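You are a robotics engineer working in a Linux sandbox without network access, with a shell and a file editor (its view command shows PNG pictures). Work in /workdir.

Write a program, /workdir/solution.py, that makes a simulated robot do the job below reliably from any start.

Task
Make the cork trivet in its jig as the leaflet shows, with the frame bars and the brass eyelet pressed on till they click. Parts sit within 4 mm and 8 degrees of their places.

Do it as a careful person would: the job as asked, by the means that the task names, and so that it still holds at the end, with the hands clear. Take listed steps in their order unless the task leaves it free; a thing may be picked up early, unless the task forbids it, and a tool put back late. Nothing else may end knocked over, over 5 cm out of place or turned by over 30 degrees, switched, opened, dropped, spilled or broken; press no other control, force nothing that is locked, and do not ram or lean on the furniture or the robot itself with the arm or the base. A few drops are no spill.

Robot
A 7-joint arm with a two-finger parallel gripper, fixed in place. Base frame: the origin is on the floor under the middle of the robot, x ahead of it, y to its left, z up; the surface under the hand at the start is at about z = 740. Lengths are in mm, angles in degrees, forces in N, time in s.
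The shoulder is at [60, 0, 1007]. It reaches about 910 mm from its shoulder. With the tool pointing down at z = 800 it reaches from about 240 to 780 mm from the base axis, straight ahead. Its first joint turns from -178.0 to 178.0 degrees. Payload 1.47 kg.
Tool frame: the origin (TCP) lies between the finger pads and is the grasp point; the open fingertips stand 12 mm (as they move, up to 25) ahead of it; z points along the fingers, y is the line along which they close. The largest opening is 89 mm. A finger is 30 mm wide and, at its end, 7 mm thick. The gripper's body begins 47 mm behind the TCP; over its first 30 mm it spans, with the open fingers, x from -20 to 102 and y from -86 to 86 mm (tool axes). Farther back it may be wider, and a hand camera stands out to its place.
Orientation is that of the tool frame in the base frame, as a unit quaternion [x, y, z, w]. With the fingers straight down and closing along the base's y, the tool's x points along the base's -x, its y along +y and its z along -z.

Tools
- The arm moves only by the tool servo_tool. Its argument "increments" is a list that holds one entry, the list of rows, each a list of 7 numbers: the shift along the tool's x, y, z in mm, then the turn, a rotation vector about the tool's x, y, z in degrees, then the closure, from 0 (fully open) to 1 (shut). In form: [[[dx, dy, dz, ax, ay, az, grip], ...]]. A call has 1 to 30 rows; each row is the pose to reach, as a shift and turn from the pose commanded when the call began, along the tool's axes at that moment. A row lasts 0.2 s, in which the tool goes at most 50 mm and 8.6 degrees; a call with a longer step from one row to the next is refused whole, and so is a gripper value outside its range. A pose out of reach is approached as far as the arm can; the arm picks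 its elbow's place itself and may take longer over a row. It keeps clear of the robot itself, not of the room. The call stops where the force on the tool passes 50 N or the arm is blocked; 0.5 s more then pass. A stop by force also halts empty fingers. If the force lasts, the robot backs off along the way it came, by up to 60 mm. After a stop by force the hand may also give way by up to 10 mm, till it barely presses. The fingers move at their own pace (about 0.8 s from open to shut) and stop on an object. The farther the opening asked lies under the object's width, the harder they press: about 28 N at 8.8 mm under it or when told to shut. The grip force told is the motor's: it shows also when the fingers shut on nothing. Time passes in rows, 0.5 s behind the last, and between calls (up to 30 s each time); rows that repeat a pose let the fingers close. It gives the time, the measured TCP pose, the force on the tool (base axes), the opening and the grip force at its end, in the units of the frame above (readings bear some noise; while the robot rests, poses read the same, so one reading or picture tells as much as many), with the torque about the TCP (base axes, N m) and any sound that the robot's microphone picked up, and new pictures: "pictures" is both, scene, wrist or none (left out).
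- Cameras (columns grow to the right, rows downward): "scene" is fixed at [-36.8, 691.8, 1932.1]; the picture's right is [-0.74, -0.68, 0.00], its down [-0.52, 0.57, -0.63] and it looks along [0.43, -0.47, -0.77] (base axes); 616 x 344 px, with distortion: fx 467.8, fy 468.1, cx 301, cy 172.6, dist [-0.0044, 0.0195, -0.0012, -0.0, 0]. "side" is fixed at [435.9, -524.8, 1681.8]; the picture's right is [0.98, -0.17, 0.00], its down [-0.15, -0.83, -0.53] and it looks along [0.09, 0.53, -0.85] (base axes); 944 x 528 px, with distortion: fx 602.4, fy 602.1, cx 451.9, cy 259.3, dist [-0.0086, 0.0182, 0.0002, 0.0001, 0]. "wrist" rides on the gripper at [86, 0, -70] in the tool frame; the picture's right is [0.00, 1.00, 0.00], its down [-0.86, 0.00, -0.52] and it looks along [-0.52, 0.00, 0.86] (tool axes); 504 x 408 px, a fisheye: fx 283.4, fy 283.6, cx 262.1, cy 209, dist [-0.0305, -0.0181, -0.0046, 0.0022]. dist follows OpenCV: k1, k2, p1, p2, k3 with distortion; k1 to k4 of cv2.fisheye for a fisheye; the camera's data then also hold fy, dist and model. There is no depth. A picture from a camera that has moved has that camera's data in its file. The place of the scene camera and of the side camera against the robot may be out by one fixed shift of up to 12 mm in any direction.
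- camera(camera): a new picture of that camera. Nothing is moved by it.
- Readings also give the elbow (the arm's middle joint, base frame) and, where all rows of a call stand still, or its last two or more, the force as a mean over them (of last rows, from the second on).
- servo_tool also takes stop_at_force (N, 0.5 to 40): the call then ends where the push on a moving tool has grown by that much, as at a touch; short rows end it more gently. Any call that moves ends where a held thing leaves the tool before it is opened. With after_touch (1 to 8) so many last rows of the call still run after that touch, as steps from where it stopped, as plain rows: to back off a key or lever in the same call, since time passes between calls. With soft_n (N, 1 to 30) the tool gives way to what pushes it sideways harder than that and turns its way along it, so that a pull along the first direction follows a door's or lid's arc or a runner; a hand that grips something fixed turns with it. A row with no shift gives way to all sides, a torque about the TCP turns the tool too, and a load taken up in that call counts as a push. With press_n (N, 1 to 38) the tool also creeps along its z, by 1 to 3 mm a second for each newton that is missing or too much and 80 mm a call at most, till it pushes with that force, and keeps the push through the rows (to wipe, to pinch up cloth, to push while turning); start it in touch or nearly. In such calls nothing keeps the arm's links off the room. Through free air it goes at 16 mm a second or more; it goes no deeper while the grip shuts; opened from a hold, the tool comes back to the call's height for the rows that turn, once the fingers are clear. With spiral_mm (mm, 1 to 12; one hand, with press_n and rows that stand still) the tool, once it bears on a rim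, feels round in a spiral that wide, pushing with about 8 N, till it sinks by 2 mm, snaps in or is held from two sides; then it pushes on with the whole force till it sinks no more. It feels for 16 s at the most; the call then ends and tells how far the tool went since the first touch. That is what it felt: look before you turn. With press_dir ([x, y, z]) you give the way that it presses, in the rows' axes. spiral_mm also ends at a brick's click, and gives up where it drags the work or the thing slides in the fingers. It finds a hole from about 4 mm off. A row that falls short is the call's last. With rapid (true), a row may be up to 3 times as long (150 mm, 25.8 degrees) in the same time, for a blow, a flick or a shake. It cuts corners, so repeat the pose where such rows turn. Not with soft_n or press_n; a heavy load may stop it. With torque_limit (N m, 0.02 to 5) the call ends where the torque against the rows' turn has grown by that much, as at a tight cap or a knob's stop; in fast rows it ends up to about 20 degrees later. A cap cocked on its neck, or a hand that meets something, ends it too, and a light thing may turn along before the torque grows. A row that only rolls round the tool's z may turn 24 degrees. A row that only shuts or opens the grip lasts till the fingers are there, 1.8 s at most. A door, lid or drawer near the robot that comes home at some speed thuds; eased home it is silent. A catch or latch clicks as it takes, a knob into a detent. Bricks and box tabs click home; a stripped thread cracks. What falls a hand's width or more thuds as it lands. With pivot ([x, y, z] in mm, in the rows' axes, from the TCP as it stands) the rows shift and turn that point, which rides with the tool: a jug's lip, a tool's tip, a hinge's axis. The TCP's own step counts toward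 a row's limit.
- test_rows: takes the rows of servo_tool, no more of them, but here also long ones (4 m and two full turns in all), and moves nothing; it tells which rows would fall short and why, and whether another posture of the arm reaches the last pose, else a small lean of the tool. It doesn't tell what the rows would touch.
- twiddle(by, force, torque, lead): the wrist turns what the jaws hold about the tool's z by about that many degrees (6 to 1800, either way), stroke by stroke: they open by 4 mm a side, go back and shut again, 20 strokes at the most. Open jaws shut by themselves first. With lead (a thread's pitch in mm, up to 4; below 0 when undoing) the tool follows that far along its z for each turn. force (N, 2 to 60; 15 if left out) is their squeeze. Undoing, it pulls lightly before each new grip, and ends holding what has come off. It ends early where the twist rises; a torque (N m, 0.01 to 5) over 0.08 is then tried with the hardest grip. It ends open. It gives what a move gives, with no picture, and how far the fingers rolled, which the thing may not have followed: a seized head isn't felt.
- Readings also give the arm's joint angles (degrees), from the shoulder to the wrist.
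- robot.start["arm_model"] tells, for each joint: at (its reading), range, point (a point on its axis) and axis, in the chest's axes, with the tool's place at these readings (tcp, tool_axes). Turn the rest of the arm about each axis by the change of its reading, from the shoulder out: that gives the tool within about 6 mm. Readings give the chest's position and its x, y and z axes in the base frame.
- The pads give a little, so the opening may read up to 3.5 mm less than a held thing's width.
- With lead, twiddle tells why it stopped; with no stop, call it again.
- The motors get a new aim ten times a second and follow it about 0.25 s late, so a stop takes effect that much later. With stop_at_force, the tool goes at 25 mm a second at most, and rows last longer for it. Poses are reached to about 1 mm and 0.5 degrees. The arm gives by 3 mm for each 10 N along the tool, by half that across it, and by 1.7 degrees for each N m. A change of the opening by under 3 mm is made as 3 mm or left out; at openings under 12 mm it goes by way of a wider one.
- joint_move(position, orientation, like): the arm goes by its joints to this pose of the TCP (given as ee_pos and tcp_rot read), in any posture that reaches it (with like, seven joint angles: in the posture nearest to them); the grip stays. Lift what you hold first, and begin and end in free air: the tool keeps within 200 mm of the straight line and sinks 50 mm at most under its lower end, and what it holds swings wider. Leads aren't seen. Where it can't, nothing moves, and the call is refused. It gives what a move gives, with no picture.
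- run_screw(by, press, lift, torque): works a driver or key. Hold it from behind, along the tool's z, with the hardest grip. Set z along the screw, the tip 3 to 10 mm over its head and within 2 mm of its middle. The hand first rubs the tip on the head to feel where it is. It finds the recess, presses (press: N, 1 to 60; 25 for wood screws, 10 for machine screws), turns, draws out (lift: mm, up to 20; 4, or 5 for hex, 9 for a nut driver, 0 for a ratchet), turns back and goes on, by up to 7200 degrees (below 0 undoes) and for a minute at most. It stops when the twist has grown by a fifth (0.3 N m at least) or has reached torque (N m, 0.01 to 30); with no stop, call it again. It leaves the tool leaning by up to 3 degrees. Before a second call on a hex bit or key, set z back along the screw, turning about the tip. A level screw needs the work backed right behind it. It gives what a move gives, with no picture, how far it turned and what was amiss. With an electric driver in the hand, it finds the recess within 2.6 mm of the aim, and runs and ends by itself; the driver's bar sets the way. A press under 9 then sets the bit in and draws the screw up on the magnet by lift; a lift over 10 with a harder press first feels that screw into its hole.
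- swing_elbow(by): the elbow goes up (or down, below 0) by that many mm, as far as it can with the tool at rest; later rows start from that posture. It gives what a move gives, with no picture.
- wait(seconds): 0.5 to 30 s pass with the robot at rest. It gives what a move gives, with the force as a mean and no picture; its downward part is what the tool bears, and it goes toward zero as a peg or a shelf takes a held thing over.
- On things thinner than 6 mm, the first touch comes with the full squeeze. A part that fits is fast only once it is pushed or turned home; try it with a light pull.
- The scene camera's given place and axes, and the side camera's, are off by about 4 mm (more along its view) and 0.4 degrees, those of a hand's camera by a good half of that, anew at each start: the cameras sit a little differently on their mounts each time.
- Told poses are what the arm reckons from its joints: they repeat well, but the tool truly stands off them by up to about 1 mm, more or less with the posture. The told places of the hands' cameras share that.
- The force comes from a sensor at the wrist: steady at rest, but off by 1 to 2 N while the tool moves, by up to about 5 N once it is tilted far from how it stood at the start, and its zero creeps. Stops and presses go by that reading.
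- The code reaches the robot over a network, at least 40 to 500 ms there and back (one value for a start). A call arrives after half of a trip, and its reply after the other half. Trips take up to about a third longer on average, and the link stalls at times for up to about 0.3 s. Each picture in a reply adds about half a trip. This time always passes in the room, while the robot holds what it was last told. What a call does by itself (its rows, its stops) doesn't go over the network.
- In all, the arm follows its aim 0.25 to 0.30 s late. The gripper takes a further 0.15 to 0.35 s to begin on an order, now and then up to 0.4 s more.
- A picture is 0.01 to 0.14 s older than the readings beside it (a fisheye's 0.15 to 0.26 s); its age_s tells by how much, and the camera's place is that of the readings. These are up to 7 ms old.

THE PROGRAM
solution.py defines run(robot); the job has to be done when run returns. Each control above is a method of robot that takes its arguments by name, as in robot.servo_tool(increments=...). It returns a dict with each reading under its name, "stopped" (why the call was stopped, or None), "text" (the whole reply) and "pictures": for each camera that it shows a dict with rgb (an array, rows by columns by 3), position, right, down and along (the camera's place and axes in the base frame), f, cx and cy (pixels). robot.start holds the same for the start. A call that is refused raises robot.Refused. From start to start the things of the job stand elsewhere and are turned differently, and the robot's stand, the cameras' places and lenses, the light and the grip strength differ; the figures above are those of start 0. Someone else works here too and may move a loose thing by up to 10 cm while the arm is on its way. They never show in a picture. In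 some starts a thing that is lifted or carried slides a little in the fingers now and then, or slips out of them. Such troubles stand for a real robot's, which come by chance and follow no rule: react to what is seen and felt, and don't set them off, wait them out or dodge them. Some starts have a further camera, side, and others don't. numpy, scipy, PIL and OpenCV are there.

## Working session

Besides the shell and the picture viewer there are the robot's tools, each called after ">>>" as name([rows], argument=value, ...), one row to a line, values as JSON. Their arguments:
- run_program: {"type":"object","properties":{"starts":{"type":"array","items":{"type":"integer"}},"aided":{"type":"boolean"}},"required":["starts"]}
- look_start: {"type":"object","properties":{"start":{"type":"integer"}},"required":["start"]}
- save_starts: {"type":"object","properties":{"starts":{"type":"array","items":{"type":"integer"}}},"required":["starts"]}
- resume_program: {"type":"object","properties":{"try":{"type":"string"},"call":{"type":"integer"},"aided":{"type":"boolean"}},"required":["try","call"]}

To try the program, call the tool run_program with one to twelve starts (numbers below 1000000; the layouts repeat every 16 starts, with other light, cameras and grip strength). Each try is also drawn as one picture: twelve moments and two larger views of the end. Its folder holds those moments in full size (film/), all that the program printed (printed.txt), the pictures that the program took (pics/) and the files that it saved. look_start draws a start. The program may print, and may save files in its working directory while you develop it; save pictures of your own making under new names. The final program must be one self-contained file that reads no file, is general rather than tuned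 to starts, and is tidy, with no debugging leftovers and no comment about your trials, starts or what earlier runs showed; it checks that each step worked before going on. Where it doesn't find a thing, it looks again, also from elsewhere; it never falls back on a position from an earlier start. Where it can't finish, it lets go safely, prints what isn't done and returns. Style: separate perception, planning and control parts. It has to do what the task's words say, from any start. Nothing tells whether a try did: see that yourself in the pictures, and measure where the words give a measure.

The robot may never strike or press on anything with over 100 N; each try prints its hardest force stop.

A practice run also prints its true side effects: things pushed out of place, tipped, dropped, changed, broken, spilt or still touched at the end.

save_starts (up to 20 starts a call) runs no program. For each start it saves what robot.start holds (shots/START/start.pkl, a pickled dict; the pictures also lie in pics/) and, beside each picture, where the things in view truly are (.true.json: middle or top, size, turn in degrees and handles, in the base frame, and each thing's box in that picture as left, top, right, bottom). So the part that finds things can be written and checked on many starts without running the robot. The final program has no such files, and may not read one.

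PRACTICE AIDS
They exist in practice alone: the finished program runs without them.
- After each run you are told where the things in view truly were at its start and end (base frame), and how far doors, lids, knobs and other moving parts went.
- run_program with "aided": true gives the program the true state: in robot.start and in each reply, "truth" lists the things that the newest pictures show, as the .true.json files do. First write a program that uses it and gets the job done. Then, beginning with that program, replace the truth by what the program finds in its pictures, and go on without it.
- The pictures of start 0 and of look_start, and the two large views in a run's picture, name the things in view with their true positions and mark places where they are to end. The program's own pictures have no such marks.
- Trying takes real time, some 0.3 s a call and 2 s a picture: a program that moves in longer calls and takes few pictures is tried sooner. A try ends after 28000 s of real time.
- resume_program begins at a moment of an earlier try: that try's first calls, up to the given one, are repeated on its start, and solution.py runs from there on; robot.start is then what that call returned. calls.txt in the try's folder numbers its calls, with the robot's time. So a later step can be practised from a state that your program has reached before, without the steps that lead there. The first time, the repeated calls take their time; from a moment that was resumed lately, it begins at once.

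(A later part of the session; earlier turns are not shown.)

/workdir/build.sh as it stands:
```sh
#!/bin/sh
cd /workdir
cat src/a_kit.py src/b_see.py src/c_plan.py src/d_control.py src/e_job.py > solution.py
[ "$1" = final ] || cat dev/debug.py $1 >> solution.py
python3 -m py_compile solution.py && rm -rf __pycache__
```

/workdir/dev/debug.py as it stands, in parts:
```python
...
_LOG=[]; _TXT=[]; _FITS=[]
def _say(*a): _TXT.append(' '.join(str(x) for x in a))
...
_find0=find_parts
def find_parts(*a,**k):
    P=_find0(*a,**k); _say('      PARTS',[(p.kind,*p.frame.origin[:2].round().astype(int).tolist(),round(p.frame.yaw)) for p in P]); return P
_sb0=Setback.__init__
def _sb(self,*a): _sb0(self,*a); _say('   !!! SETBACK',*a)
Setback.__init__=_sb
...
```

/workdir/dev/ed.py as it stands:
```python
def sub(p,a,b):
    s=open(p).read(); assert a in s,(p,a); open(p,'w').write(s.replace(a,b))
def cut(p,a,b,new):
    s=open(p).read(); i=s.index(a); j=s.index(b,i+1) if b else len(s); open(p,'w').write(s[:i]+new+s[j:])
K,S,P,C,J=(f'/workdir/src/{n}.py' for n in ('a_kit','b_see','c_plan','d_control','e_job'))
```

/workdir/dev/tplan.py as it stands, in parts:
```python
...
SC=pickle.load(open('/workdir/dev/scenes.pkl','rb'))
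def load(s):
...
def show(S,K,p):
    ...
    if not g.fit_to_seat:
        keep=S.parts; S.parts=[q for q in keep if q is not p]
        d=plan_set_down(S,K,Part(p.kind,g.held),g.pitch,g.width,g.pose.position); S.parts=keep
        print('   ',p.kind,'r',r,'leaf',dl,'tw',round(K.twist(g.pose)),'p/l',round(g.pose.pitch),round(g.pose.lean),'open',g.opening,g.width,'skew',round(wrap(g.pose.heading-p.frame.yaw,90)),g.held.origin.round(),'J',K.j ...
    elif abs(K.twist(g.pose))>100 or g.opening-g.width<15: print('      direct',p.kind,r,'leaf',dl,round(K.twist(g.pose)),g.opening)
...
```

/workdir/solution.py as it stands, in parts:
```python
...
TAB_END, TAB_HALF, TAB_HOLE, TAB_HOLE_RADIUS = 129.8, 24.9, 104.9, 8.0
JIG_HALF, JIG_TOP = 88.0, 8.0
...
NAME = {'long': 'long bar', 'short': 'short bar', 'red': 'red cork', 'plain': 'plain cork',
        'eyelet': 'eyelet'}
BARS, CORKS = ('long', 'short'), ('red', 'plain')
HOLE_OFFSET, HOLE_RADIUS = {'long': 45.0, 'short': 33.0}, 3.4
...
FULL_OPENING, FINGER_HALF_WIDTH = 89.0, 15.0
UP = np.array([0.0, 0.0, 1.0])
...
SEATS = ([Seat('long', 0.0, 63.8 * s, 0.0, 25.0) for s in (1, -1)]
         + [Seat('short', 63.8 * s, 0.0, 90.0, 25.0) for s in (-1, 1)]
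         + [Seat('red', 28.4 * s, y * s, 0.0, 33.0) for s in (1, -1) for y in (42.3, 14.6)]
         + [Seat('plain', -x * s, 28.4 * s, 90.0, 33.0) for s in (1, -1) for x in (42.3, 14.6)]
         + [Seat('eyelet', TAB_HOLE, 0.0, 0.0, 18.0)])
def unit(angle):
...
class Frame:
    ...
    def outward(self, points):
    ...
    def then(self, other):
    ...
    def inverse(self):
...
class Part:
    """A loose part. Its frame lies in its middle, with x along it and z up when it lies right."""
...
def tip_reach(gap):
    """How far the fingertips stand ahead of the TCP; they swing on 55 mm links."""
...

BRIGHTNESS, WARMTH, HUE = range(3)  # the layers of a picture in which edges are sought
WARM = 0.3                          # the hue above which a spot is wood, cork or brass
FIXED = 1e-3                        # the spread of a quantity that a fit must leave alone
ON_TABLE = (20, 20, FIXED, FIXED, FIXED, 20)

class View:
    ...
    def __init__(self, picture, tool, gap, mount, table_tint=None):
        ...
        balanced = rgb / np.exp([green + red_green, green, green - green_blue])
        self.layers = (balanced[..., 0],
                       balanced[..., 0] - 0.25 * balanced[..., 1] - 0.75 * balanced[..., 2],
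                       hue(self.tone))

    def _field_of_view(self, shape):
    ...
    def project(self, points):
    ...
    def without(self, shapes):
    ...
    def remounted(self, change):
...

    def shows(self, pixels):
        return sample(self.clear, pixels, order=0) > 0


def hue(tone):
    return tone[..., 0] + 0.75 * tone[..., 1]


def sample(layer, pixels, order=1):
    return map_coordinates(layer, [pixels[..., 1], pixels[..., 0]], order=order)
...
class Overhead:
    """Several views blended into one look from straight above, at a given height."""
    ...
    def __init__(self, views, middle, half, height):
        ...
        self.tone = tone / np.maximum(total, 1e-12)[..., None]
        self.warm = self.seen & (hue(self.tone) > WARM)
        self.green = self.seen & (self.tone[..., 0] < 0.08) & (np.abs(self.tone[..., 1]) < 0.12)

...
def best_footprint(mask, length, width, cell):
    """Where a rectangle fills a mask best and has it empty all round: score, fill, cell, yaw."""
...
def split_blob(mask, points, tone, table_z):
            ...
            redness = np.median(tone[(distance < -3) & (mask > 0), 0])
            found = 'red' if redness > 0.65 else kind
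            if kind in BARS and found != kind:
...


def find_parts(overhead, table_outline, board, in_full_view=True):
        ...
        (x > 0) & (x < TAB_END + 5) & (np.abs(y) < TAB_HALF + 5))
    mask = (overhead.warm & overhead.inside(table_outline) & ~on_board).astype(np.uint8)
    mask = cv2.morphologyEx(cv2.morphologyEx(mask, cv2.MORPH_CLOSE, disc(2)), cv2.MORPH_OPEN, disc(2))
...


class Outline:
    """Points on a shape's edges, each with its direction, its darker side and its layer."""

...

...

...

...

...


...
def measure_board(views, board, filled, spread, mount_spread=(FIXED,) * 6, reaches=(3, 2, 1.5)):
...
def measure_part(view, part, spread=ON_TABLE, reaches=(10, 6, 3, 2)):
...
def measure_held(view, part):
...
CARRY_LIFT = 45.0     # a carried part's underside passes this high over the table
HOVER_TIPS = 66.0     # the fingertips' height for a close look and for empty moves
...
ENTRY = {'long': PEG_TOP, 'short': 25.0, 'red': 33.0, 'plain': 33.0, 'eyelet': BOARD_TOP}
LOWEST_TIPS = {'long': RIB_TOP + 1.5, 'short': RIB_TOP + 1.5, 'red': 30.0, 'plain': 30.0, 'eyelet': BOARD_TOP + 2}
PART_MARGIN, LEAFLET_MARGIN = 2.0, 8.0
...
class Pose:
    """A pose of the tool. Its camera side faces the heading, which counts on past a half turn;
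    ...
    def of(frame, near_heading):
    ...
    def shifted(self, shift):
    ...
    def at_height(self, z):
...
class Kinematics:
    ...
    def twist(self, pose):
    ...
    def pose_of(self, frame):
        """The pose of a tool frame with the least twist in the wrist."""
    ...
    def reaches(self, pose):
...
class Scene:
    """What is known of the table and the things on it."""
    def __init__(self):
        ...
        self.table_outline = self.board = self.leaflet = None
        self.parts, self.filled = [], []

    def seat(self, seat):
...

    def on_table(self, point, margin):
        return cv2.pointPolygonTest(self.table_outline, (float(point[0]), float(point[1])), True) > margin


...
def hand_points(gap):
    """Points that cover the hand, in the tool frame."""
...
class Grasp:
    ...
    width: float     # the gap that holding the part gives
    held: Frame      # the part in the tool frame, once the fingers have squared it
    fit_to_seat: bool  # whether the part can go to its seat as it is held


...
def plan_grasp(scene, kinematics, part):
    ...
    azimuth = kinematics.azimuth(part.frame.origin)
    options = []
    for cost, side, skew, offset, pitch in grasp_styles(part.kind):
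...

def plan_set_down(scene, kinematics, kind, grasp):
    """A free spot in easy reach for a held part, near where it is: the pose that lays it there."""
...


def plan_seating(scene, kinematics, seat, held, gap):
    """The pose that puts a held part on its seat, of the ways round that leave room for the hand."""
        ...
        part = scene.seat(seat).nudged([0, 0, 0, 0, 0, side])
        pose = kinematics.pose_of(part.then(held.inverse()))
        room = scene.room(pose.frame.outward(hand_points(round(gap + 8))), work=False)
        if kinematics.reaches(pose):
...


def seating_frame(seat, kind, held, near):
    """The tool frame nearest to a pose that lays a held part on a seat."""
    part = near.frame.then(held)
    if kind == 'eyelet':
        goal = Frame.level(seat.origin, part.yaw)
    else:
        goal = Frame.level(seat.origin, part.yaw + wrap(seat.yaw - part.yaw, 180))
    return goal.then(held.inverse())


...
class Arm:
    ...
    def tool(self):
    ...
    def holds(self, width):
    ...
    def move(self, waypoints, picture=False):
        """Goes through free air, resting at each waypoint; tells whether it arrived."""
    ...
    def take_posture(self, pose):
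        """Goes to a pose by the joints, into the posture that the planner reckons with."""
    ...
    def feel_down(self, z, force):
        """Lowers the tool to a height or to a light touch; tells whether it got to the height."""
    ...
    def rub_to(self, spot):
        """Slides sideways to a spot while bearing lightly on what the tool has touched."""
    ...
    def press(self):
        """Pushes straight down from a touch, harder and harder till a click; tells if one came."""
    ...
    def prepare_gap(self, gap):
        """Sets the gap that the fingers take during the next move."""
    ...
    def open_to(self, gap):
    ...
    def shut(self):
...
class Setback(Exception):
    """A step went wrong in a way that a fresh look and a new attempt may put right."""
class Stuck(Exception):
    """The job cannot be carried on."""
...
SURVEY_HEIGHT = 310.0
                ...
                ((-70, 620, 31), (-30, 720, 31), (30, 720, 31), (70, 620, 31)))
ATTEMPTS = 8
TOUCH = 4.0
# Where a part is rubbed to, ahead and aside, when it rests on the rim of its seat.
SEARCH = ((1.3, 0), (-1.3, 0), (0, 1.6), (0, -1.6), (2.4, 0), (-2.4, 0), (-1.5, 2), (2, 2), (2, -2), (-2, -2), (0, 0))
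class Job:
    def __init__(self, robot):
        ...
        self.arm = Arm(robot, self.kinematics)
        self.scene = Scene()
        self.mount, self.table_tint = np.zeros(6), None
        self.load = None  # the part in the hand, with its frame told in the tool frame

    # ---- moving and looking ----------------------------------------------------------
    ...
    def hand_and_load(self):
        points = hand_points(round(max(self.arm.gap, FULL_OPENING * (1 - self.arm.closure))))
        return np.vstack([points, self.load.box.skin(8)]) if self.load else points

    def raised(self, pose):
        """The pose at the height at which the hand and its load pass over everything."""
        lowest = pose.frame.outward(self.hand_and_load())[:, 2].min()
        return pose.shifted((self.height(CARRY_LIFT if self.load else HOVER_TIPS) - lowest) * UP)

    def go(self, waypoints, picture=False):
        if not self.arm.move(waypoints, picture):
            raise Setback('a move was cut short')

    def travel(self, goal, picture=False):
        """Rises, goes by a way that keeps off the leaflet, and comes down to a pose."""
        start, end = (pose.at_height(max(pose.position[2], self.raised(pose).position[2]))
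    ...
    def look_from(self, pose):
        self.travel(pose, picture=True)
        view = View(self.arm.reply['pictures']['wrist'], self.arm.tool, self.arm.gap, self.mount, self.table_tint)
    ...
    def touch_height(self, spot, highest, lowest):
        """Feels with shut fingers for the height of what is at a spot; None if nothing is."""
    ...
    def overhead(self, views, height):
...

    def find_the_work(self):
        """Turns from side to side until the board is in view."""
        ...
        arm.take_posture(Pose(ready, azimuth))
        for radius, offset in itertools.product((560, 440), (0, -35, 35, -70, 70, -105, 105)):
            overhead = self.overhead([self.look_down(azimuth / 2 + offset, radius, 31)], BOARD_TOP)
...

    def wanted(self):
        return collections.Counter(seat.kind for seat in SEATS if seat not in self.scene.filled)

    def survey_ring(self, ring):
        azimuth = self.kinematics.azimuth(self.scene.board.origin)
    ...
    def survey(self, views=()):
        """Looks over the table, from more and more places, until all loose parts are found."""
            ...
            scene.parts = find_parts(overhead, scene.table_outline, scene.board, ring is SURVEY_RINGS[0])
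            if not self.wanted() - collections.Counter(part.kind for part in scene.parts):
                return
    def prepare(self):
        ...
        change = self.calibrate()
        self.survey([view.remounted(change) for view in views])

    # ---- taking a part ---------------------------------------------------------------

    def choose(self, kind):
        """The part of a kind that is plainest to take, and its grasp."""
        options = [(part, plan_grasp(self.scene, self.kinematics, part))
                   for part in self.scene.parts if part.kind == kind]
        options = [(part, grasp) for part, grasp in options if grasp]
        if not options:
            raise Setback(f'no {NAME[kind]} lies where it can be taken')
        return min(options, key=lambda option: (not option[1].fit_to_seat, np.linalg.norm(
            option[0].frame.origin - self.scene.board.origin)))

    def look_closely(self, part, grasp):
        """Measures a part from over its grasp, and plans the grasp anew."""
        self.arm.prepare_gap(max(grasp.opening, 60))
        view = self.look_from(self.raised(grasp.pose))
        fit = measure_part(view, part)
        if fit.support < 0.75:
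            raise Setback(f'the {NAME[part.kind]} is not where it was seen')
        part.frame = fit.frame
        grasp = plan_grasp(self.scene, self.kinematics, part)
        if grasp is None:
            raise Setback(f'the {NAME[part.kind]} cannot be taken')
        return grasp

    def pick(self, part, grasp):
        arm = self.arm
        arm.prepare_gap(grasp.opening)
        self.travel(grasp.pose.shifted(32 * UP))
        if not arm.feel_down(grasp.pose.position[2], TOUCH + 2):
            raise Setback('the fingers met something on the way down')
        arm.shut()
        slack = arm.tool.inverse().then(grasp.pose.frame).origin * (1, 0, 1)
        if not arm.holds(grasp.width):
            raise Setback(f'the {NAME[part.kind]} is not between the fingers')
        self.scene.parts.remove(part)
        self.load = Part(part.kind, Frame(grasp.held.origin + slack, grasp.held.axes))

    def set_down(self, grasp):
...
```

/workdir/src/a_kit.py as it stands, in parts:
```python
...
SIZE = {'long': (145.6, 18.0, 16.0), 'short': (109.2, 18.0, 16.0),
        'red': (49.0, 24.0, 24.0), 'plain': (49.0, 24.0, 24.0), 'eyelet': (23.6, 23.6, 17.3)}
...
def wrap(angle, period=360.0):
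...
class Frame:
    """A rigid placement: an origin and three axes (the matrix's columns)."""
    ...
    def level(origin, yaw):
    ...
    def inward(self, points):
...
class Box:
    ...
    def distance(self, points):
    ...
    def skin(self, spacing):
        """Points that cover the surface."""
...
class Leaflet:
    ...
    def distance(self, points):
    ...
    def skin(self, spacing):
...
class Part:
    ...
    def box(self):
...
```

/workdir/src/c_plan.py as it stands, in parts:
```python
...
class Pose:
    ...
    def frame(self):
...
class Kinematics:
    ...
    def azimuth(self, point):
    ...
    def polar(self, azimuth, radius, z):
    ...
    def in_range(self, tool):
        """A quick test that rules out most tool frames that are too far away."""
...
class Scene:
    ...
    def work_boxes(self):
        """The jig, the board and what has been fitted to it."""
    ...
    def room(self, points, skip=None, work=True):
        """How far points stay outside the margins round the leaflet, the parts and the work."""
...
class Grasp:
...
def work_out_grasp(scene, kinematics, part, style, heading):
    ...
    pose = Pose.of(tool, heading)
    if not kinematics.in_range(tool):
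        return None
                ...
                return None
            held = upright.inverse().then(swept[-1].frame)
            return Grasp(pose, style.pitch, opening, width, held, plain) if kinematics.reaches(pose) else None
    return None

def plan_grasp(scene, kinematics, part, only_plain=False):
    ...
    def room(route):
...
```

View /workdir/v.png

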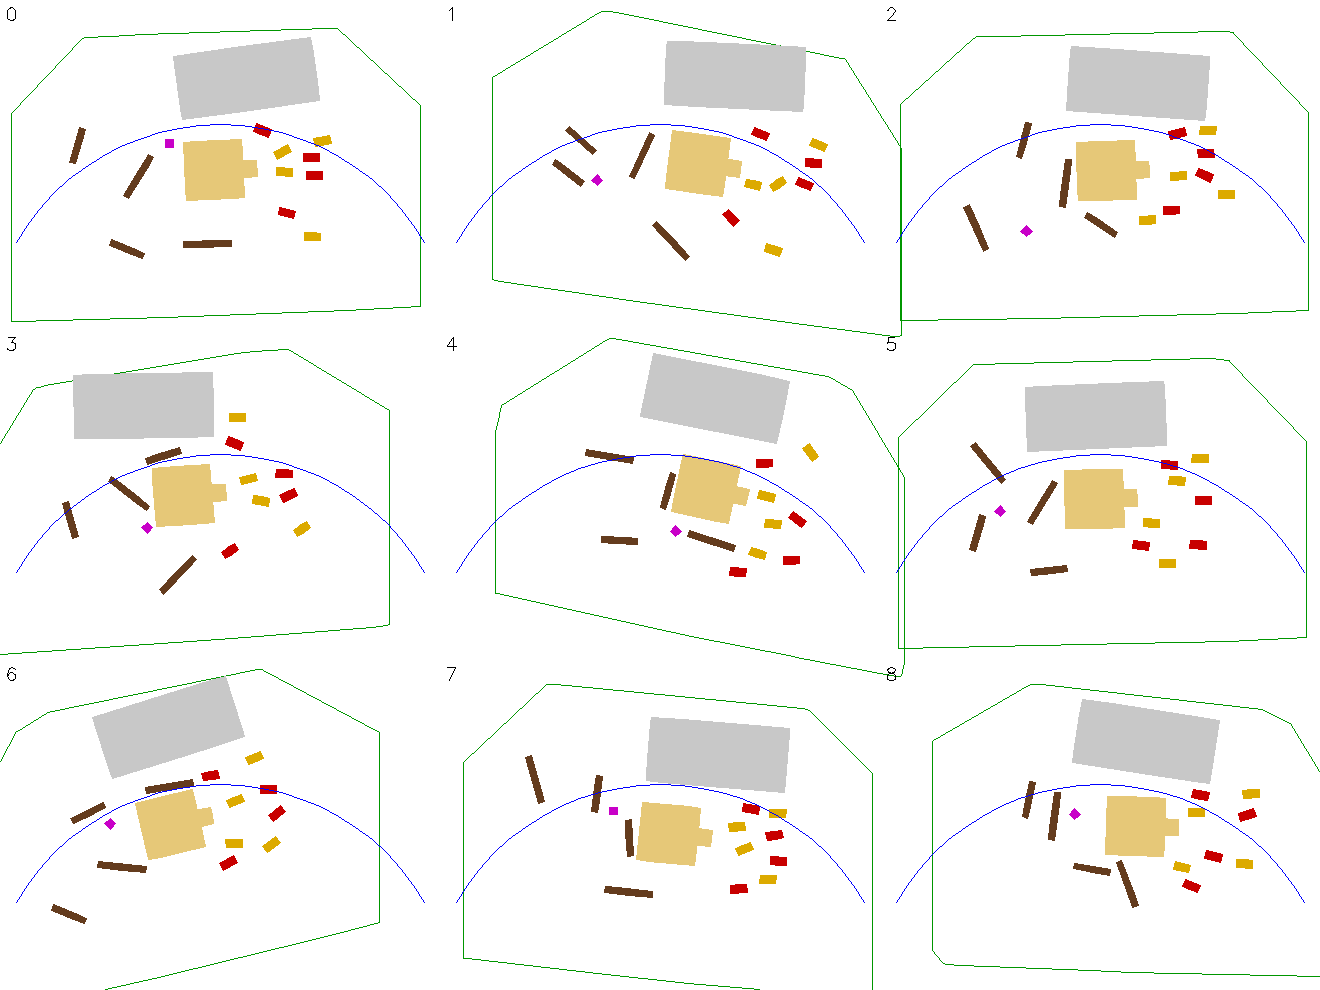

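```bash
cd /workdir && cat > dev/mc.py <<'EOF'
exec(open('/workdir/dev/tplan.py').read().split("if __name__")[0])
rng=np.random.default_rng(int(sys.argv[1])); n=0; bad=[]; T=[]; nset=0
while n<int(sys.argv[2]):
    s=rng.choice(sorted(SC)); S,K=load(s); p=S.parts[rng.integers(len(S.parts))]
    a=K.azimuth(S.board.origin)+rng.uniform(-45,45); r=rng.uniform(600,870)
    p.frame=Frame.level(K.polar(a,r,S.table_z+SIZE[p.kind][2]/2),rng.uniform(0,180))
    sk=p.box.skin(6)
    if S.leaflet.distance(sk).min()<15 or S.room(sk,p)<6 or S.leaflet.frame.inward(p.frame.origin)[0]>0: continue
    n+=1; t0=time.time(); g=plan_grasp(S,K,p); T.append(time.time()-t0)
    if g is None:
        L=S.leaflet.frame.inward(p.frame.origin)
        bad.append((int(s),p.kind,round(r),'rel',round(wrap(p.frame.yaw-a,180)),'leaf',round(S.leaflet.distance(sk).min()),L[:2].round().tolist(),'near',round(min(b.distance(sk).min() for b in [q.box for q in S.parts if q is not p]+S.work_boxes()))))
for b in sorted(bad,key=lambda b:b[1:3]): print(*b)
print(len(bad),'of',n,'time mean/max',np.mean(T),max(T))
EOF
python3 dev/mc.py 0 400
```

```text
8 eyelet 845 rel -5 leaf 24 [-49.0, 248.0] near 125
4 long 864 rel -86 leaf 50 [-107.0, 329.0] near 225
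5 plain 864 rel 82 leaf 19 [-13.0, -256.0] near 93
7 red 832 rel 78 leaf 30 [-1.0, 265.0] near 98
7 red 862 rel -29 leaf 24 [-38.0, -261.0] near 93
5 of 400 time mean/max 0.060094433426857 0.7320566177368164
```

```bash
cd /workdir && cat > /tmp/d.py <<'EOF'
import pickle,cv2,numpy as np
ims=[]
for r in ('010_start32','010_start36','010_start37','010_start40'):
    L,F,_=pickle.load(open(f'runs/{r}/log.pkl','rb'))
    P=[x for x in L if x[2].get('pictures') and 'line_up' in x[1]]
    ims.append(np.asarray(P[-3][2]['pictures']['wrist']['rgb'])[...,::-1])
cv2.imwrite('v.png',np.vstack([np.hstack(ims[:2]),np.hstack(ims[2:])]))
EOF
python3 /tmp/d.py
```

```text
(no output)
```

View /workdir/v.png

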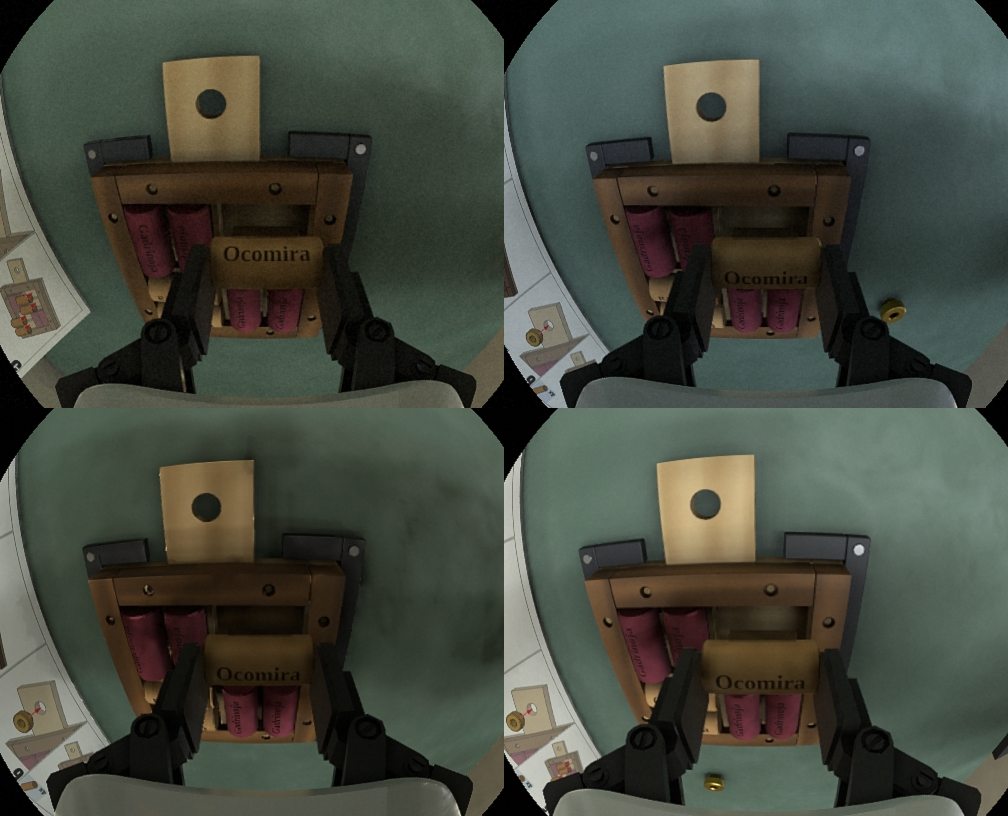

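```bash
cd /workdir && cp -r src /tmp/src_bak1 && cat > /tmp/e.py <<'EOF'
exec(open('/workdir/dev/ed.py').read())
# ---------------- perception
sub(S,'''BRIGHTNESS, WARMTH, HUE = range(3)  # the layers of a picture in which edges are sought
WARM = 0.3                          # the hue above which a spot is wood, cork or brass
FIXED = 1e-3                        # the spread of a quantity that a fit must leave alone
''','''BRIGHTNESS, WARMTH = range(2)  # the layers of a picture in which edges are sought
WARM = 0.3                     # the hue above which a spot is wood, cork or brass
RED = 0.65                     # the redness above which a spot is stained cork
FIXED = 1e-3                   # the spread of a quantity that a fit must leave alone
''')
sub(S,'''        self.layers = (balanced[..., 0],
                       balanced[..., 0] - 0.25 * balanced[..., 1] - 0.75 * balanced[..., 2],
                       hue(self.tone))
''','''        self.layers = balanced[..., 0], balanced @ (1, -0.25, -0.75)
''')
sub(S,'''def hue(tone):
    return tone[..., 0] + 0.75 * tone[..., 1]


''','')
sub(S,"(hue(self.tone) > WARM)","(self.tone @ (1, 0.75, 0) > WARM)")
sub(S,"redness > 0.65","redness > RED")
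sub(S,'''    def shows(self, pixels):
        return sample(self.clear, pixels, order=0) > 0
''','''    def shows(self, pixels):
        return sample(self.clear, pixels, order=0) > 0

    def sees_red(self, part):
        """Whether the top of a part looks stained."""
        length, _, height = SIZE[part.kind]
        top = [(x * length, y, height / 2 - 1) for x in np.linspace(-0.35, 0.35, 15) for y in (-4, 0, 4)]
        return np.median(sample(self.tone[..., 0], self.project(part.frame.outward(top)))) > RED
''')
cut(S,"def find_parts(","    mask = (overhead.warm","""def over_work(board, points, margin):
    \"\"\"Which points lie over the jig or the tab, or within a margin of them.\"\"\"
    x, y, _ = np.moveaxis(board.inward(points), -1, 0)
    return (np.maximum(np.abs(x), np.abs(y)) < JIG_HALF + margin) | (
        (x > 0) & (x < TAB_END + 8 + margin) & (np.abs(y) < TAB_HALF + 8 + margin))


def find_parts(overhead, table_outline, board, in_full_view):
    \"\"\"The parts that lie on the table.\"\"\"
    on_board = over_work(board, overhead.points, -3)
""")
sub(S,'''class Outline:
''','''class Changes:
    """Where a look at the work shows more than an earlier one from the same pose did."""

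    def __init__(self, earlier, view, board, height):
        before, now = (Overhead([look], board.origin, 210, board.origin[2] + height) for look in (earlier, view))
        seen = before.seen & now.seen
        difference = now.tone - before.tone
        difference -= np.median(difference[seen], axis=0)
        contrast = np.linalg.norm(difference / (0.08, 0.1, 0.2), axis=-1)
        self.strength = (np.clip(1.5 * contrast - 0.5, 0, 1) * (seen & now.warm)).astype(np.float32)
        self.points, self.board, self.height = now.points, board, height

    def share_of(self, part):
        """How much of a part's footprint has changed."""
        x, y, _ = np.moveaxis(np.abs(part.frame.inward(self.points)), -1, 0)
        return self.strength[(x < SIZE[part.kind][0] / 2 - 2) & (y < SIZE[part.kind][1] / 2 - 2)].mean()

    def stray(self, kind):
        """A part that has come to lie on the work, wholly or partly; or None."""
        length, width, height = SIZE[kind]
        near = over_work(self.board, self.points, length * 0.8)
        score, _, cell, yaw = best_footprint(self.strength * near, length, width, Overhead.CELL)
        part = Part(kind, Frame.level(self.points[cell] - (height / 2 - 4) * UP, yaw))
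        return part if score > 0.25 and over_work(self.board, part.box.skin(5), -3).any() else None


class Outline:
''')
# ---------------- planning
sub(P,'''    held: Frame        # the part in the tool frame, once the fingers have squared it
    fit_to_seat: bool  # whether the part can go to its seat as it is held
''','''    held: Part         # the part in the tool frame, once the fingers have squared it
    fit_to_seat: bool  # whether the part can go to its seat as it is held
    doubt: float = 0.0  # by how much the part may hang lower than reckoned
''')
sub(P,'''            held = upright.inverse().then(swept[-1].frame)
            return Grasp(pose, style.pitch, opening, width, held, plain) if kinematics.reaches(pose) else None
''','''            held = Part(part.kind, upright.inverse().then(swept[-1].frame))
            grasp = Grasp(pose, style.pitch, opening, width, held, plain, slant * width / 2)
            return grasp if kinematics.reaches(pose) else None
''')
sub(P,"    if not kinematics.in_range(tool):","    if not kinematics.in_range(tool) or scene.failed_before(pose):")
sub(P,"        self.parts, self.filled = [], []\n","        self.parts, self.filled, self.failed_grasps = [], [], []\n")
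sub(P,'''    def on_table(self''','''    def failed_before(self, pose):
        return any(np.linalg.norm(pose.position - other.position) < 6 and np.abs(pose.angles - other.angles).max() < 4
                   for other in self.failed_grasps)

    def on_table(self''')
cut(P,"def plan_set_down","def plan_seating",'''def plan_rescue(scene, kinematics, part):
    """A grasp for a part that lies on the work: where the fingers get deepest beside it."""
    length, thickness, height = SIZE[part.kind]
    if part.kind in BARS:
        ways = [(side, offset, thickness, 11) for side in (0, 180) for offset in (0, 15, -15, 30, -30)]
    elif part.kind in CORKS:
        ways = [(0, 0, thickness, 18), (180, 0, thickness, 18), (90, 0, length, 11), (270, 0, length, 11)]
    else:
        ways = [(side, 0, thickness, 14) for side in range(0, 360, 30)]
    options = []
    for side, offset, width, depth in ways:
        tips = part.frame.outward([offset, 0, height / 2 - depth])
        tips[2] = max(tips[2], scene.table_z + 3.5)
        pose = kinematics.pose_of(Pose(tips + tip_reach(width) * UP, part.frame.yaw + side).frame)
        grasp = Grasp(pose, 0, round(width + 14), width, Part(part.kind, pose.frame.inverse().then(part.frame)),
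                      False, 10 + length / 8)
        hand = pose.frame.outward(hand_points(grasp.opening))
        shortfall = next((rise for rise in range(0, 20, 2) if scene.room(hand + rise * UP) > -PART_MARGIN), None)
        if shortfall is not None and kinematics.reaches(pose):
            cost = shortfall + 0.1 * abs(offset) + 0.01 * abs(kinematics.twist(pose)) + 20 * scene.failed_before(pose)
            options.append((cost, len(options), grasp))
    return min(options)[2] if options else None


def plan_set_down(scene, kinematics, grasp, near):
    """The pose that lays a held part on a free spot in easy reach, near a point; or None."""
    held = grasp.held
    spots = [kinematics.polar(kinematics.azimuth(scene.board.origin) + offset, radius, scene.table_z)
             for offset in range(-60, 61, 3) for radius in range(400, 681, 20)]
    spots.sort(key=lambda spot: np.linalg.norm(spot - near))
    for spare, spot in itertools.product((25, 8), spots):
        if not scene.on_table(spot, 90):
            continue
        pose = Pose(np.zeros(3), kinematics.azimuth(spot), grasp.pitch)
        pose = pose.shifted(spot + SIZE[held.kind][2] / 2 * UP - pose.frame.outward(held.frame.origin))
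        laid = Part(held.kind, pose.frame.then(held.frame))
        if (scene.room(laid.box.skin(10)) > spare
                and scene.room(pose.frame.outward(hand_points(round(grasp.width + 16)))) > spare / 2
                and kinematics.reaches(pose) and plan_grasp(scene, kinematics, laid, only_plain=True)):
            return pose
    return None


def plan_inspection(scene, kinematics):
    """The pose that has the camera over the board and the fingers out of its way."""
    azimuth = kinematics.azimuth(scene.board.origin)
    return Pose(scene.board.origin - 65 * unit(azimuth) + 150 * UP, azimuth, 15.0)


''')
cut(P,"def plan_seating","    options = []",'''def plan_seating(scene, kinematics, seat, grasp):
    """The pose that puts a held part on its seat, of the ways round that leave room for the hand."""
''')
sub(P,"kinematics.pose_of(part.then(held.inverse()))","kinematics.pose_of(part.then(grasp.held.frame.inverse()))")
sub(P,"hand_points(round(gap + 8))","hand_points(round(grasp.width + 8))")
sub(P,'''def seating_frame(seat, kind, held, near):
    """The tool frame nearest to a pose that lays a held part on a seat."""
    part = near.frame.then(held)
    if kind == 'eyelet':
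        goal = Frame.level(seat.origin, part.yaw)
    else:
        goal = Frame.level(seat.origin, part.yaw + wrap(seat.yaw - part.yaw, 180))
    return goal.then(held.inverse())
''','''def seating_pose(seat, held, near):
    """The pose, next to a given one, that lays a held part on a seat's frame."""
    yaw = near.frame.then(held.frame).yaw
    if held.kind != 'eyelet':
        yaw += wrap(seat.yaw - yaw, 180)
    return Pose.of(Frame.level(seat.origin, yaw).then(held.frame.inverse()), near.heading)
''')
# ---------------- job
sub(J,"        self.load = None  # the part in the hand, with its frame told in the tool frame\n",
"""        self.load = None  # the grasp by which a part is held
        self.first_look = self.last_look = None  # of the empty board, and after the latest step
""")
sub(J,"self.load.box.skin(8)","self.load.held.box.skin(8)")
sub(J,"        return pose.shifted((self.height(CARRY_LIFT if self.load else HOVER_TIPS) - lowest) * UP)",
"        return pose.shifted((self.height(CARRY_LIFT + self.load.doubt if self.load else HOVER_TIPS) - lowest) * UP)")
sub(J,"""        if not self.arm.move(waypoints, picture):
            raise Setback('a move was cut short')
""","""        if not self.arm.move(waypoints, picture):
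            raise Setback(f"a move was cut short ({self.arm.reply['stopped']})")
        if self.load and not self.arm.holds(self.load.width):
            raise Setback(f'the {NAME[self.load.held.kind]} has slipped')
""")
cut(J,"    def find_the_work","        for radius, offset in",'''    def stand_back(self, azimuth):
        """Takes the hand up and away from the work, and the arm into its plain posture."""
        ready = Pose(self.kinematics.polar(azimuth, 400, self.height(SURVEY_HEIGHT + 50)), azimuth)
        self.travel(replace(self.arm.aim, position=ready.position) if self.scene.board is None else ready)
        self.arm.take_posture(ready)

    def find_the_work(self):
        """Turns from side to side until the board is in view."""
        scene = self.scene
        azimuth = self.kinematics.azimuth(self.arm.aim.position)
        self.stand_back(azimuth)
''')
cut(J,"        self.survey([view.remounted(change) for view in views])",None,'''        self.survey([view.remounted(change) for view in views])
        self.first_look = self.last_look = self.inspect()

    def inspect(self):
        self.arm.prepare_gap(FULL_OPENING)
        return self.look_from(plan_inspection(self.scene, self.kinematics))

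    # ---- taking a part ---------------------------------------------------------------

    def choose(self, kind):
        """The part of a kind that is simplest to take, and its grasp."""
        options = [(part, plan_grasp(self.scene, self.kinematics, part))
                   for part in self.scene.parts if part.kind == kind]
        options = [(part, grasp) for part, grasp in options if grasp]
        if not options:
            raise Setback(f'no {NAME[kind]} lies where it can be taken')
        return min(options, key=lambda option: (not option[1].fit_to_seat, np.linalg.norm(
            option[0].frame.origin - self.scene.board.origin)))

    def look_closely(self, part, grasp):
        """Measures a part from over its grasp, or else from higher up, and plans the grasp anew."""
        name = NAME[part.kind]
        self.arm.prepare_gap(max(grasp.opening, 60))
        for rise in (0, 50):
            view = self.look_from(self.raised(grasp.pose).shifted(rise * UP))
            fit = measure_part(view, part)
            if fit.support > 0.75:
                break
        else:
            raise Setback(f'the {name} is not where it was seen')
        part.frame = fit.frame
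        if view.sees_red(part) != (part.kind == 'red'):
            raise Setback(f'the {name} has the wrong colour')
        grasp = plan_grasp(self.scene, self.kinematics, part)
        if grasp is None:
            raise Setback(f'the {name} cannot be taken')
        return grasp

    def grip(self, grasp, tolerance):
        """Shuts the fingers on a part and takes it as the load, if it is as wide as expected."""
        arm = self.arm
        arm.shut()
        if abs(arm.gap - grasp.width) > tolerance:
            arm.open_to(grasp.opening)
            raise Setback(f'the {NAME[grasp.held.kind]} is not between the fingers')
        held = grasp.held.frame
        short = arm.tool.inward(grasp.pose.position) * (1, 0, 1)
        self.load = replace(grasp, width=arm.gap, held=Part(grasp.held.kind, Frame(held.origin + short, held.axes)))

    def pick(self, part, grasp):
        self.arm.prepare_gap(grasp.opening)
        self.travel(grasp.pose.shifted(32 * UP))
        if not self.arm.feel_down(grasp.pose.position[2], TOUCH + 2):
            raise Setback('the fingers met something on the way down')
        self.grip(grasp, 3)
        self.scene.parts.remove(part)

    def set_down(self):
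        """Lays the held part on a free spot within easy reach."""
        arm, scene, grasp = self.arm, self.scene, self.load
        for _ in range(4):
            pose = plan_set_down(scene, self.kinematics, grasp, arm.aim.position)
            if pose is None:
                break
            self.travel(self.raised(pose))
            floor = pose.position[2] - arm.tool.inverse().then(arm.tool).origin[2]
            arm.feel_down(floor - 1 - grasp.doubt, TOUCH)
            laid = arm.tool.then(grasp.held.frame)
            middle = [*laid.origin[:2], self.height(SIZE[grasp.held.kind][2] / 2)]
            part = Part(grasp.held.kind, Frame.level(middle, laid.yaw))
            scene.parts.append(part)
            if laid.origin[2] < middle[2] + grasp.doubt + 12:
                arm.open_to(min(grasp.width + 14, FULL_OPENING))
                self.load = None
                self.travel(self.raised(replace(pose, pitch=0)))
                return part
        raise Stuck('there is no free spot on the table')

    def take(self, kind):
        """Gets a part into the hand so that it can go to its seat."""
        part, grasp = self.choose(kind)
        for _ in range(4):
            try:
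                grasp = self.look_closely(part, grasp)
                self.pick(part, grasp)
            except Setback:
                self.scene.failed_grasps.append(grasp.pose)
                raise
            if grasp.fit_to_seat:
                return
            part = self.set_down()
            grasp = plan_grasp(self.scene, self.kinematics, part) or grasp
        raise Setback(f'the {NAME[kind]} gives no good grip')

    # ---- fitting a part --------------------------------------------------------------

    def line_up(self, seat):
        """Measures the held part and the board in one picture; gives the pose that seats it."""
        scene = self.scene
        pose = plan_seating(scene, self.kinematics, seat, self.load)
        if pose is None:
            raise Stuck(f'the seat of the {NAME[seat.kind]} is out of reach')
        view = self.look_from(self.raised(pose))
        fit = measure_held(view, Part(seat.kind, view.tool.then(self.load.held.frame)))
        self.load = replace(self.load, held=Part(seat.kind, view.tool.inverse().then(fit.frame)))
        board = measure_board([view.without([Part(seat.kind, fit.frame).box])], scene.board, scene.filled,
                              (1.5, 1.5, FIXED, FIXED, FIXED, 1))
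        if board.support > 0.6:
            scene.board = board.frame
        return seating_pose(scene.seat(seat), self.load.held, pose)

    def insert(self, seat, seated):
        """Lowers the held part into its seat as far as the fingers can go, and lets go."""
        arm, kind = self.arm, seat.kind
        underside = seat.top - SIZE[kind][2]
        self.go([seated.shifted((ENTRY[kind] + 4 - underside) * UP)])
        goal = max(seated.position[2] + 3, self.height(LOWEST_TIPS[kind]) + tip_reach(arm.gap))
        along, across = seated.frame.axes.T[:2]
        for ahead, aside in SEARCH:
            arrived = arm.feel_down(goal, 2 * TOUCH) or arm.pose.position[2] < goal + 3
            if not arm.holds(self.load.width):
                raise Setback(f'the {NAME[kind]} has slipped')
            if arrived:
                break
            arm.rub_to(seated.position + ahead * along + aside * across)
        else:
            raise Setback(f'the {NAME[kind]} does not go into its seat')
        arm.open_to(arm.gap + (6 if kind in CORKS else 9))
        self.load = None

    def feels_seated(self, seat, along=0.0):
        """Touches the top of a seat's part; tells whether it is as high as it should be."""
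        spot = self.scene.seat(seat).outward([along, 0, 0])
        top = self.touch_height(spot, seat.top + 24, seat.top - 4)
        return top is not None and top < seat.top + (2 if seat.kind in CORKS else 4)

    def make_fast(self, seat, clicks):
        """Checks by touch that the part lies in its seat, and presses it home if it is to click."""
        for along in (0, -HOLE_OFFSET[seat.kind], HOLE_OFFSET[seat.kind]) if seat.kind in BARS else (0, 0):
            if not self.feels_seated(seat, along):
                raise Setback(f'the {NAME[seat.kind]} does not lie in its seat')
            if seat.kind in CORKS or self.arm.clicks > clicks or self.arm.press():
                break
        else:
            self.unclicked.append(seat)
        self.scene.filled.append(seat)

    def review(self):
        """Looks at the work; a seat that does not look filled is felt, and may count as empty again."""
        scene = self.scene
        self.last_look = self.inspect()
        for seat in list(scene.filled):
            part = Part(seat.kind, scene.seat(seat))
            changes = Changes(self.first_look, self.last_look, scene.board, seat.top - 4)
            if changes.share_of(part) < 0.25:
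                self.travel(self.raised(self.kinematics.pose_of(Pose(part.frame.origin, part.frame.yaw).frame)))
                if not self.feels_seated(seat):
                    scene.filled.remove(seat)

    def fill(self, seat):
        self.take(seat.kind)
        clicks = self.arm.clicks
        self.insert(seat, self.line_up(seat))
        self.make_fast(seat, clicks)
        self.review()

    # ---- putting things right --------------------------------------------------------

    def free_the_hand(self):
        """Rises, and lays down whatever the fingers still hold."""
        arm = self.arm
        arm.move([arm.aim.at_height(max(arm.aim.position[2], self.raised(arm.aim).position[2]))])
        if self.load and arm.gap > 5:
            self.load = replace(self.load, width=arm.gap, doubt=max(self.load.doubt, 10))
            self.set_down()
        self.load = None

    def rescue(self, kind):
        """Takes a part that lies astray on the work back to the table; tells whether there was one."""
        scene, arm = self.scene, self.arm
        stray = Changes(self.last_look, self.inspect(), scene.board, 32).stray(kind)
        if stray is None:
            return False
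        grasp = plan_rescue(scene, self.kinematics, stray)
        self.travel(self.raised(self.kinematics.pose_of(Pose(stray.frame.origin, stray.frame.yaw).frame)))
        top = self.touch_height(stray.frame.origin, 70, 10)
        if top is None:
            return True
        stray = Changes(self.last_look, self.inspect(), scene.board, top - 4).stray(kind)
        grasp = stray and plan_rescue(scene, self.kinematics, stray)
        if grasp:
            scene.failed_grasps.append(grasp.pose)
            arm.prepare_gap(grasp.opening)
            self.travel(grasp.pose.shifted(32 * UP))
            if not arm.feel_down(grasp.pose.position[2], TOUCH):
                arm.move([arm.aim.shifted(1.5 * UP)])
            self.grip(grasp, 10)
            self.set_down()
        return True

    def recover(self):
        self.free_the_hand()
        if self.last_look is None:
            return
        for _ in range(4):
            if not self.missing() or not self.rescue(self.missing()[0].kind):
                break
        self.stand_back(self.kinematics.azimuth(self.scene.board.origin))
        self.survey()

    # ---- the whole job ---------------------------------------------------------------

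    def missing(self):
        return [seat for seat in SEATS if seat not in self.scene.filled]

    def next_step(self):
        if self.last_look is None:
            self.prepare()
        else:
            self.fill(self.missing()[0])

    def assemble(self):
        setbacks = 0
        for _ in range(MOST_STEPS):
            if not self.missing():
                return
            try:
                if setbacks:
                    self.recover()
                self.next_step()
                setbacks = 0
            except self.mishaps as mishap:
                setbacks += 1
                if setbacks > MOST_SETBACKS:
                    raise Stuck(str(mishap)) from mishap
        raise Stuck('the parts do not stay in their seats')

    def withdraw(self):
        """Leaves the hand empty, open and clear of the work."""
        try:
            self.free_the_hand()
            self.arm.prepare_gap(FULL_OPENING)
            self.stand_back(self.kinematics.azimuth(self.arm.aim.position))
        except (Stuck, *self.mishaps) as mishap:
            print(f'The hand could not be withdrawn: {mishap}.')


def run(robot):
    job = Job(robot)
    try:
        job.assemble()
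    except Stuck as reason:
        print(f'Stopped: {reason}.')
    job.withdraw()
    if job.missing():
        print('Not fitted: ' + ', '.join(NAME[seat.kind] for seat in job.missing()) + '.')
    if job.unclicked:
        print('Pressed, but with no click: ' + ', '.join(NAME[seat.kind] for seat in job.unclicked) + '.')
    if not job.missing() and not job.unclicked:
        print('The trivet is made.')
''')
sub(J,"            floor = pose.position[2] - arm.tool.inverse().then(arm.tool).origin[2]\n            arm.feel_down(floor - 1 - grasp.doubt, TOUCH)","            arm.feel_down(pose.position[2] - 1 - grasp.doubt, TOUCH)")
sub(J,"        grasp = plan_rescue(scene, self.kinematics, stray)\n        self.travel","        self.travel")
sub(J,"ATTEMPTS = 8\n","MOST_SETBACKS, MOST_STEPS = 8, 60\n")
sub(J,"        self.scene = Scene()\n","        self.scene = Scene()\n        self.mishaps = (Setback, robot.Refused)\n        self.unclicked = []\n")
sub(J,"""    def wanted(self):
        return collections.Counter(seat.kind for seat in SEATS if seat not in self.scene.filled)

""","")
sub(J,"            if not self.wanted() - collections.Counter(part.kind for part in scene.parts):","            found = collections.Counter(part.kind for part in scene.parts)\n            if not collections.Counter(seat.kind for seat in self.missing()) - found:")
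D='/workdir/dev/debug.py'
sub(D,"_sb0=Setback","""_share0=Changes.share_of; _stray0=Changes.stray
def _share(s,p):
    v=_share0(s,p); _TXT[-1]+=f' {p.kind[0]}{v:.2f}'; return v
def _stray(s,k):
    p=_stray0(s,k); sc=best_footprint(s.strength*over_work(s.board,s.points,SIZE[k][0]*.8),*SIZE[k][:2],2.)
    _say('      STRAY',k,'h',round(s.height,1),'score',round(sc[0],2),round(float(sc[1]),2),p and (s.board.inward(p.frame.origin).round().tolist(),round(wrap(p.frame.yaw-s.board.yaw,180))))
    _FITS.append(dict(n=_LOG[-1][0],who='stray',kind=k,strength=s.strength,cell=sc[2],yaw=sc[3])); return p
Changes.share_of=_share; Changes.stray=_stray
_sb0=Setback""")
sub(D,"_say('   !!! SETBACK',*a)","_say('   !!! SETBACK',*a); print('setback',_LOG[-1][0],str(a[0])[:75])")
EOF
python3 /tmp/e.py && sed -i 's/plan_set_down(S,K,Part(p.kind,g.held),g.pitch,g.width,g.pose.position)/plan_set_down(S,K,g,g.pose.position)/; s/g.held.origin/g.held.frame.origin/' dev/tplan.py && ./build.sh && python3 dev/tplan.py 3 && python3 -m pyflakes solution.py 2>&1 | head
```

```text
3
    short r 732 leaf 30 tw -86 p/l 0 7 open 32 18.0 skew 0 [ 0.  0. 25.] J [55.  1. 56. 85.] -> 228 0.1
    plain r 829 leaf 48 tw 2 p/l 30 8 open 56 49.0 skew -4 [-8.  0. 21.] J [ 38.  16.  37. -16.] -> 309 0.2
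    red r 751 leaf 36 tw -19 p/l 10 0 open 67 49.0 skew 0 [-1.  0. 19.] J [49. -4. 56. 22.] -> 231 0.1
python3.13: No module named pyflakes
```

```bash
cd /workdir && cat > /tmp/e.py <<'EOF'
exec(open('/workdir/dev/ed.py').read())
sub(J,"self.travel(replace(self.arm.aim, position=ready.position) if self.scene.board is None else ready)","self.travel(replace(self.arm.aim, position=ready.position))")
EOF
python3 /tmp/e.py && ./build.sh
```

```text
(no output)
```

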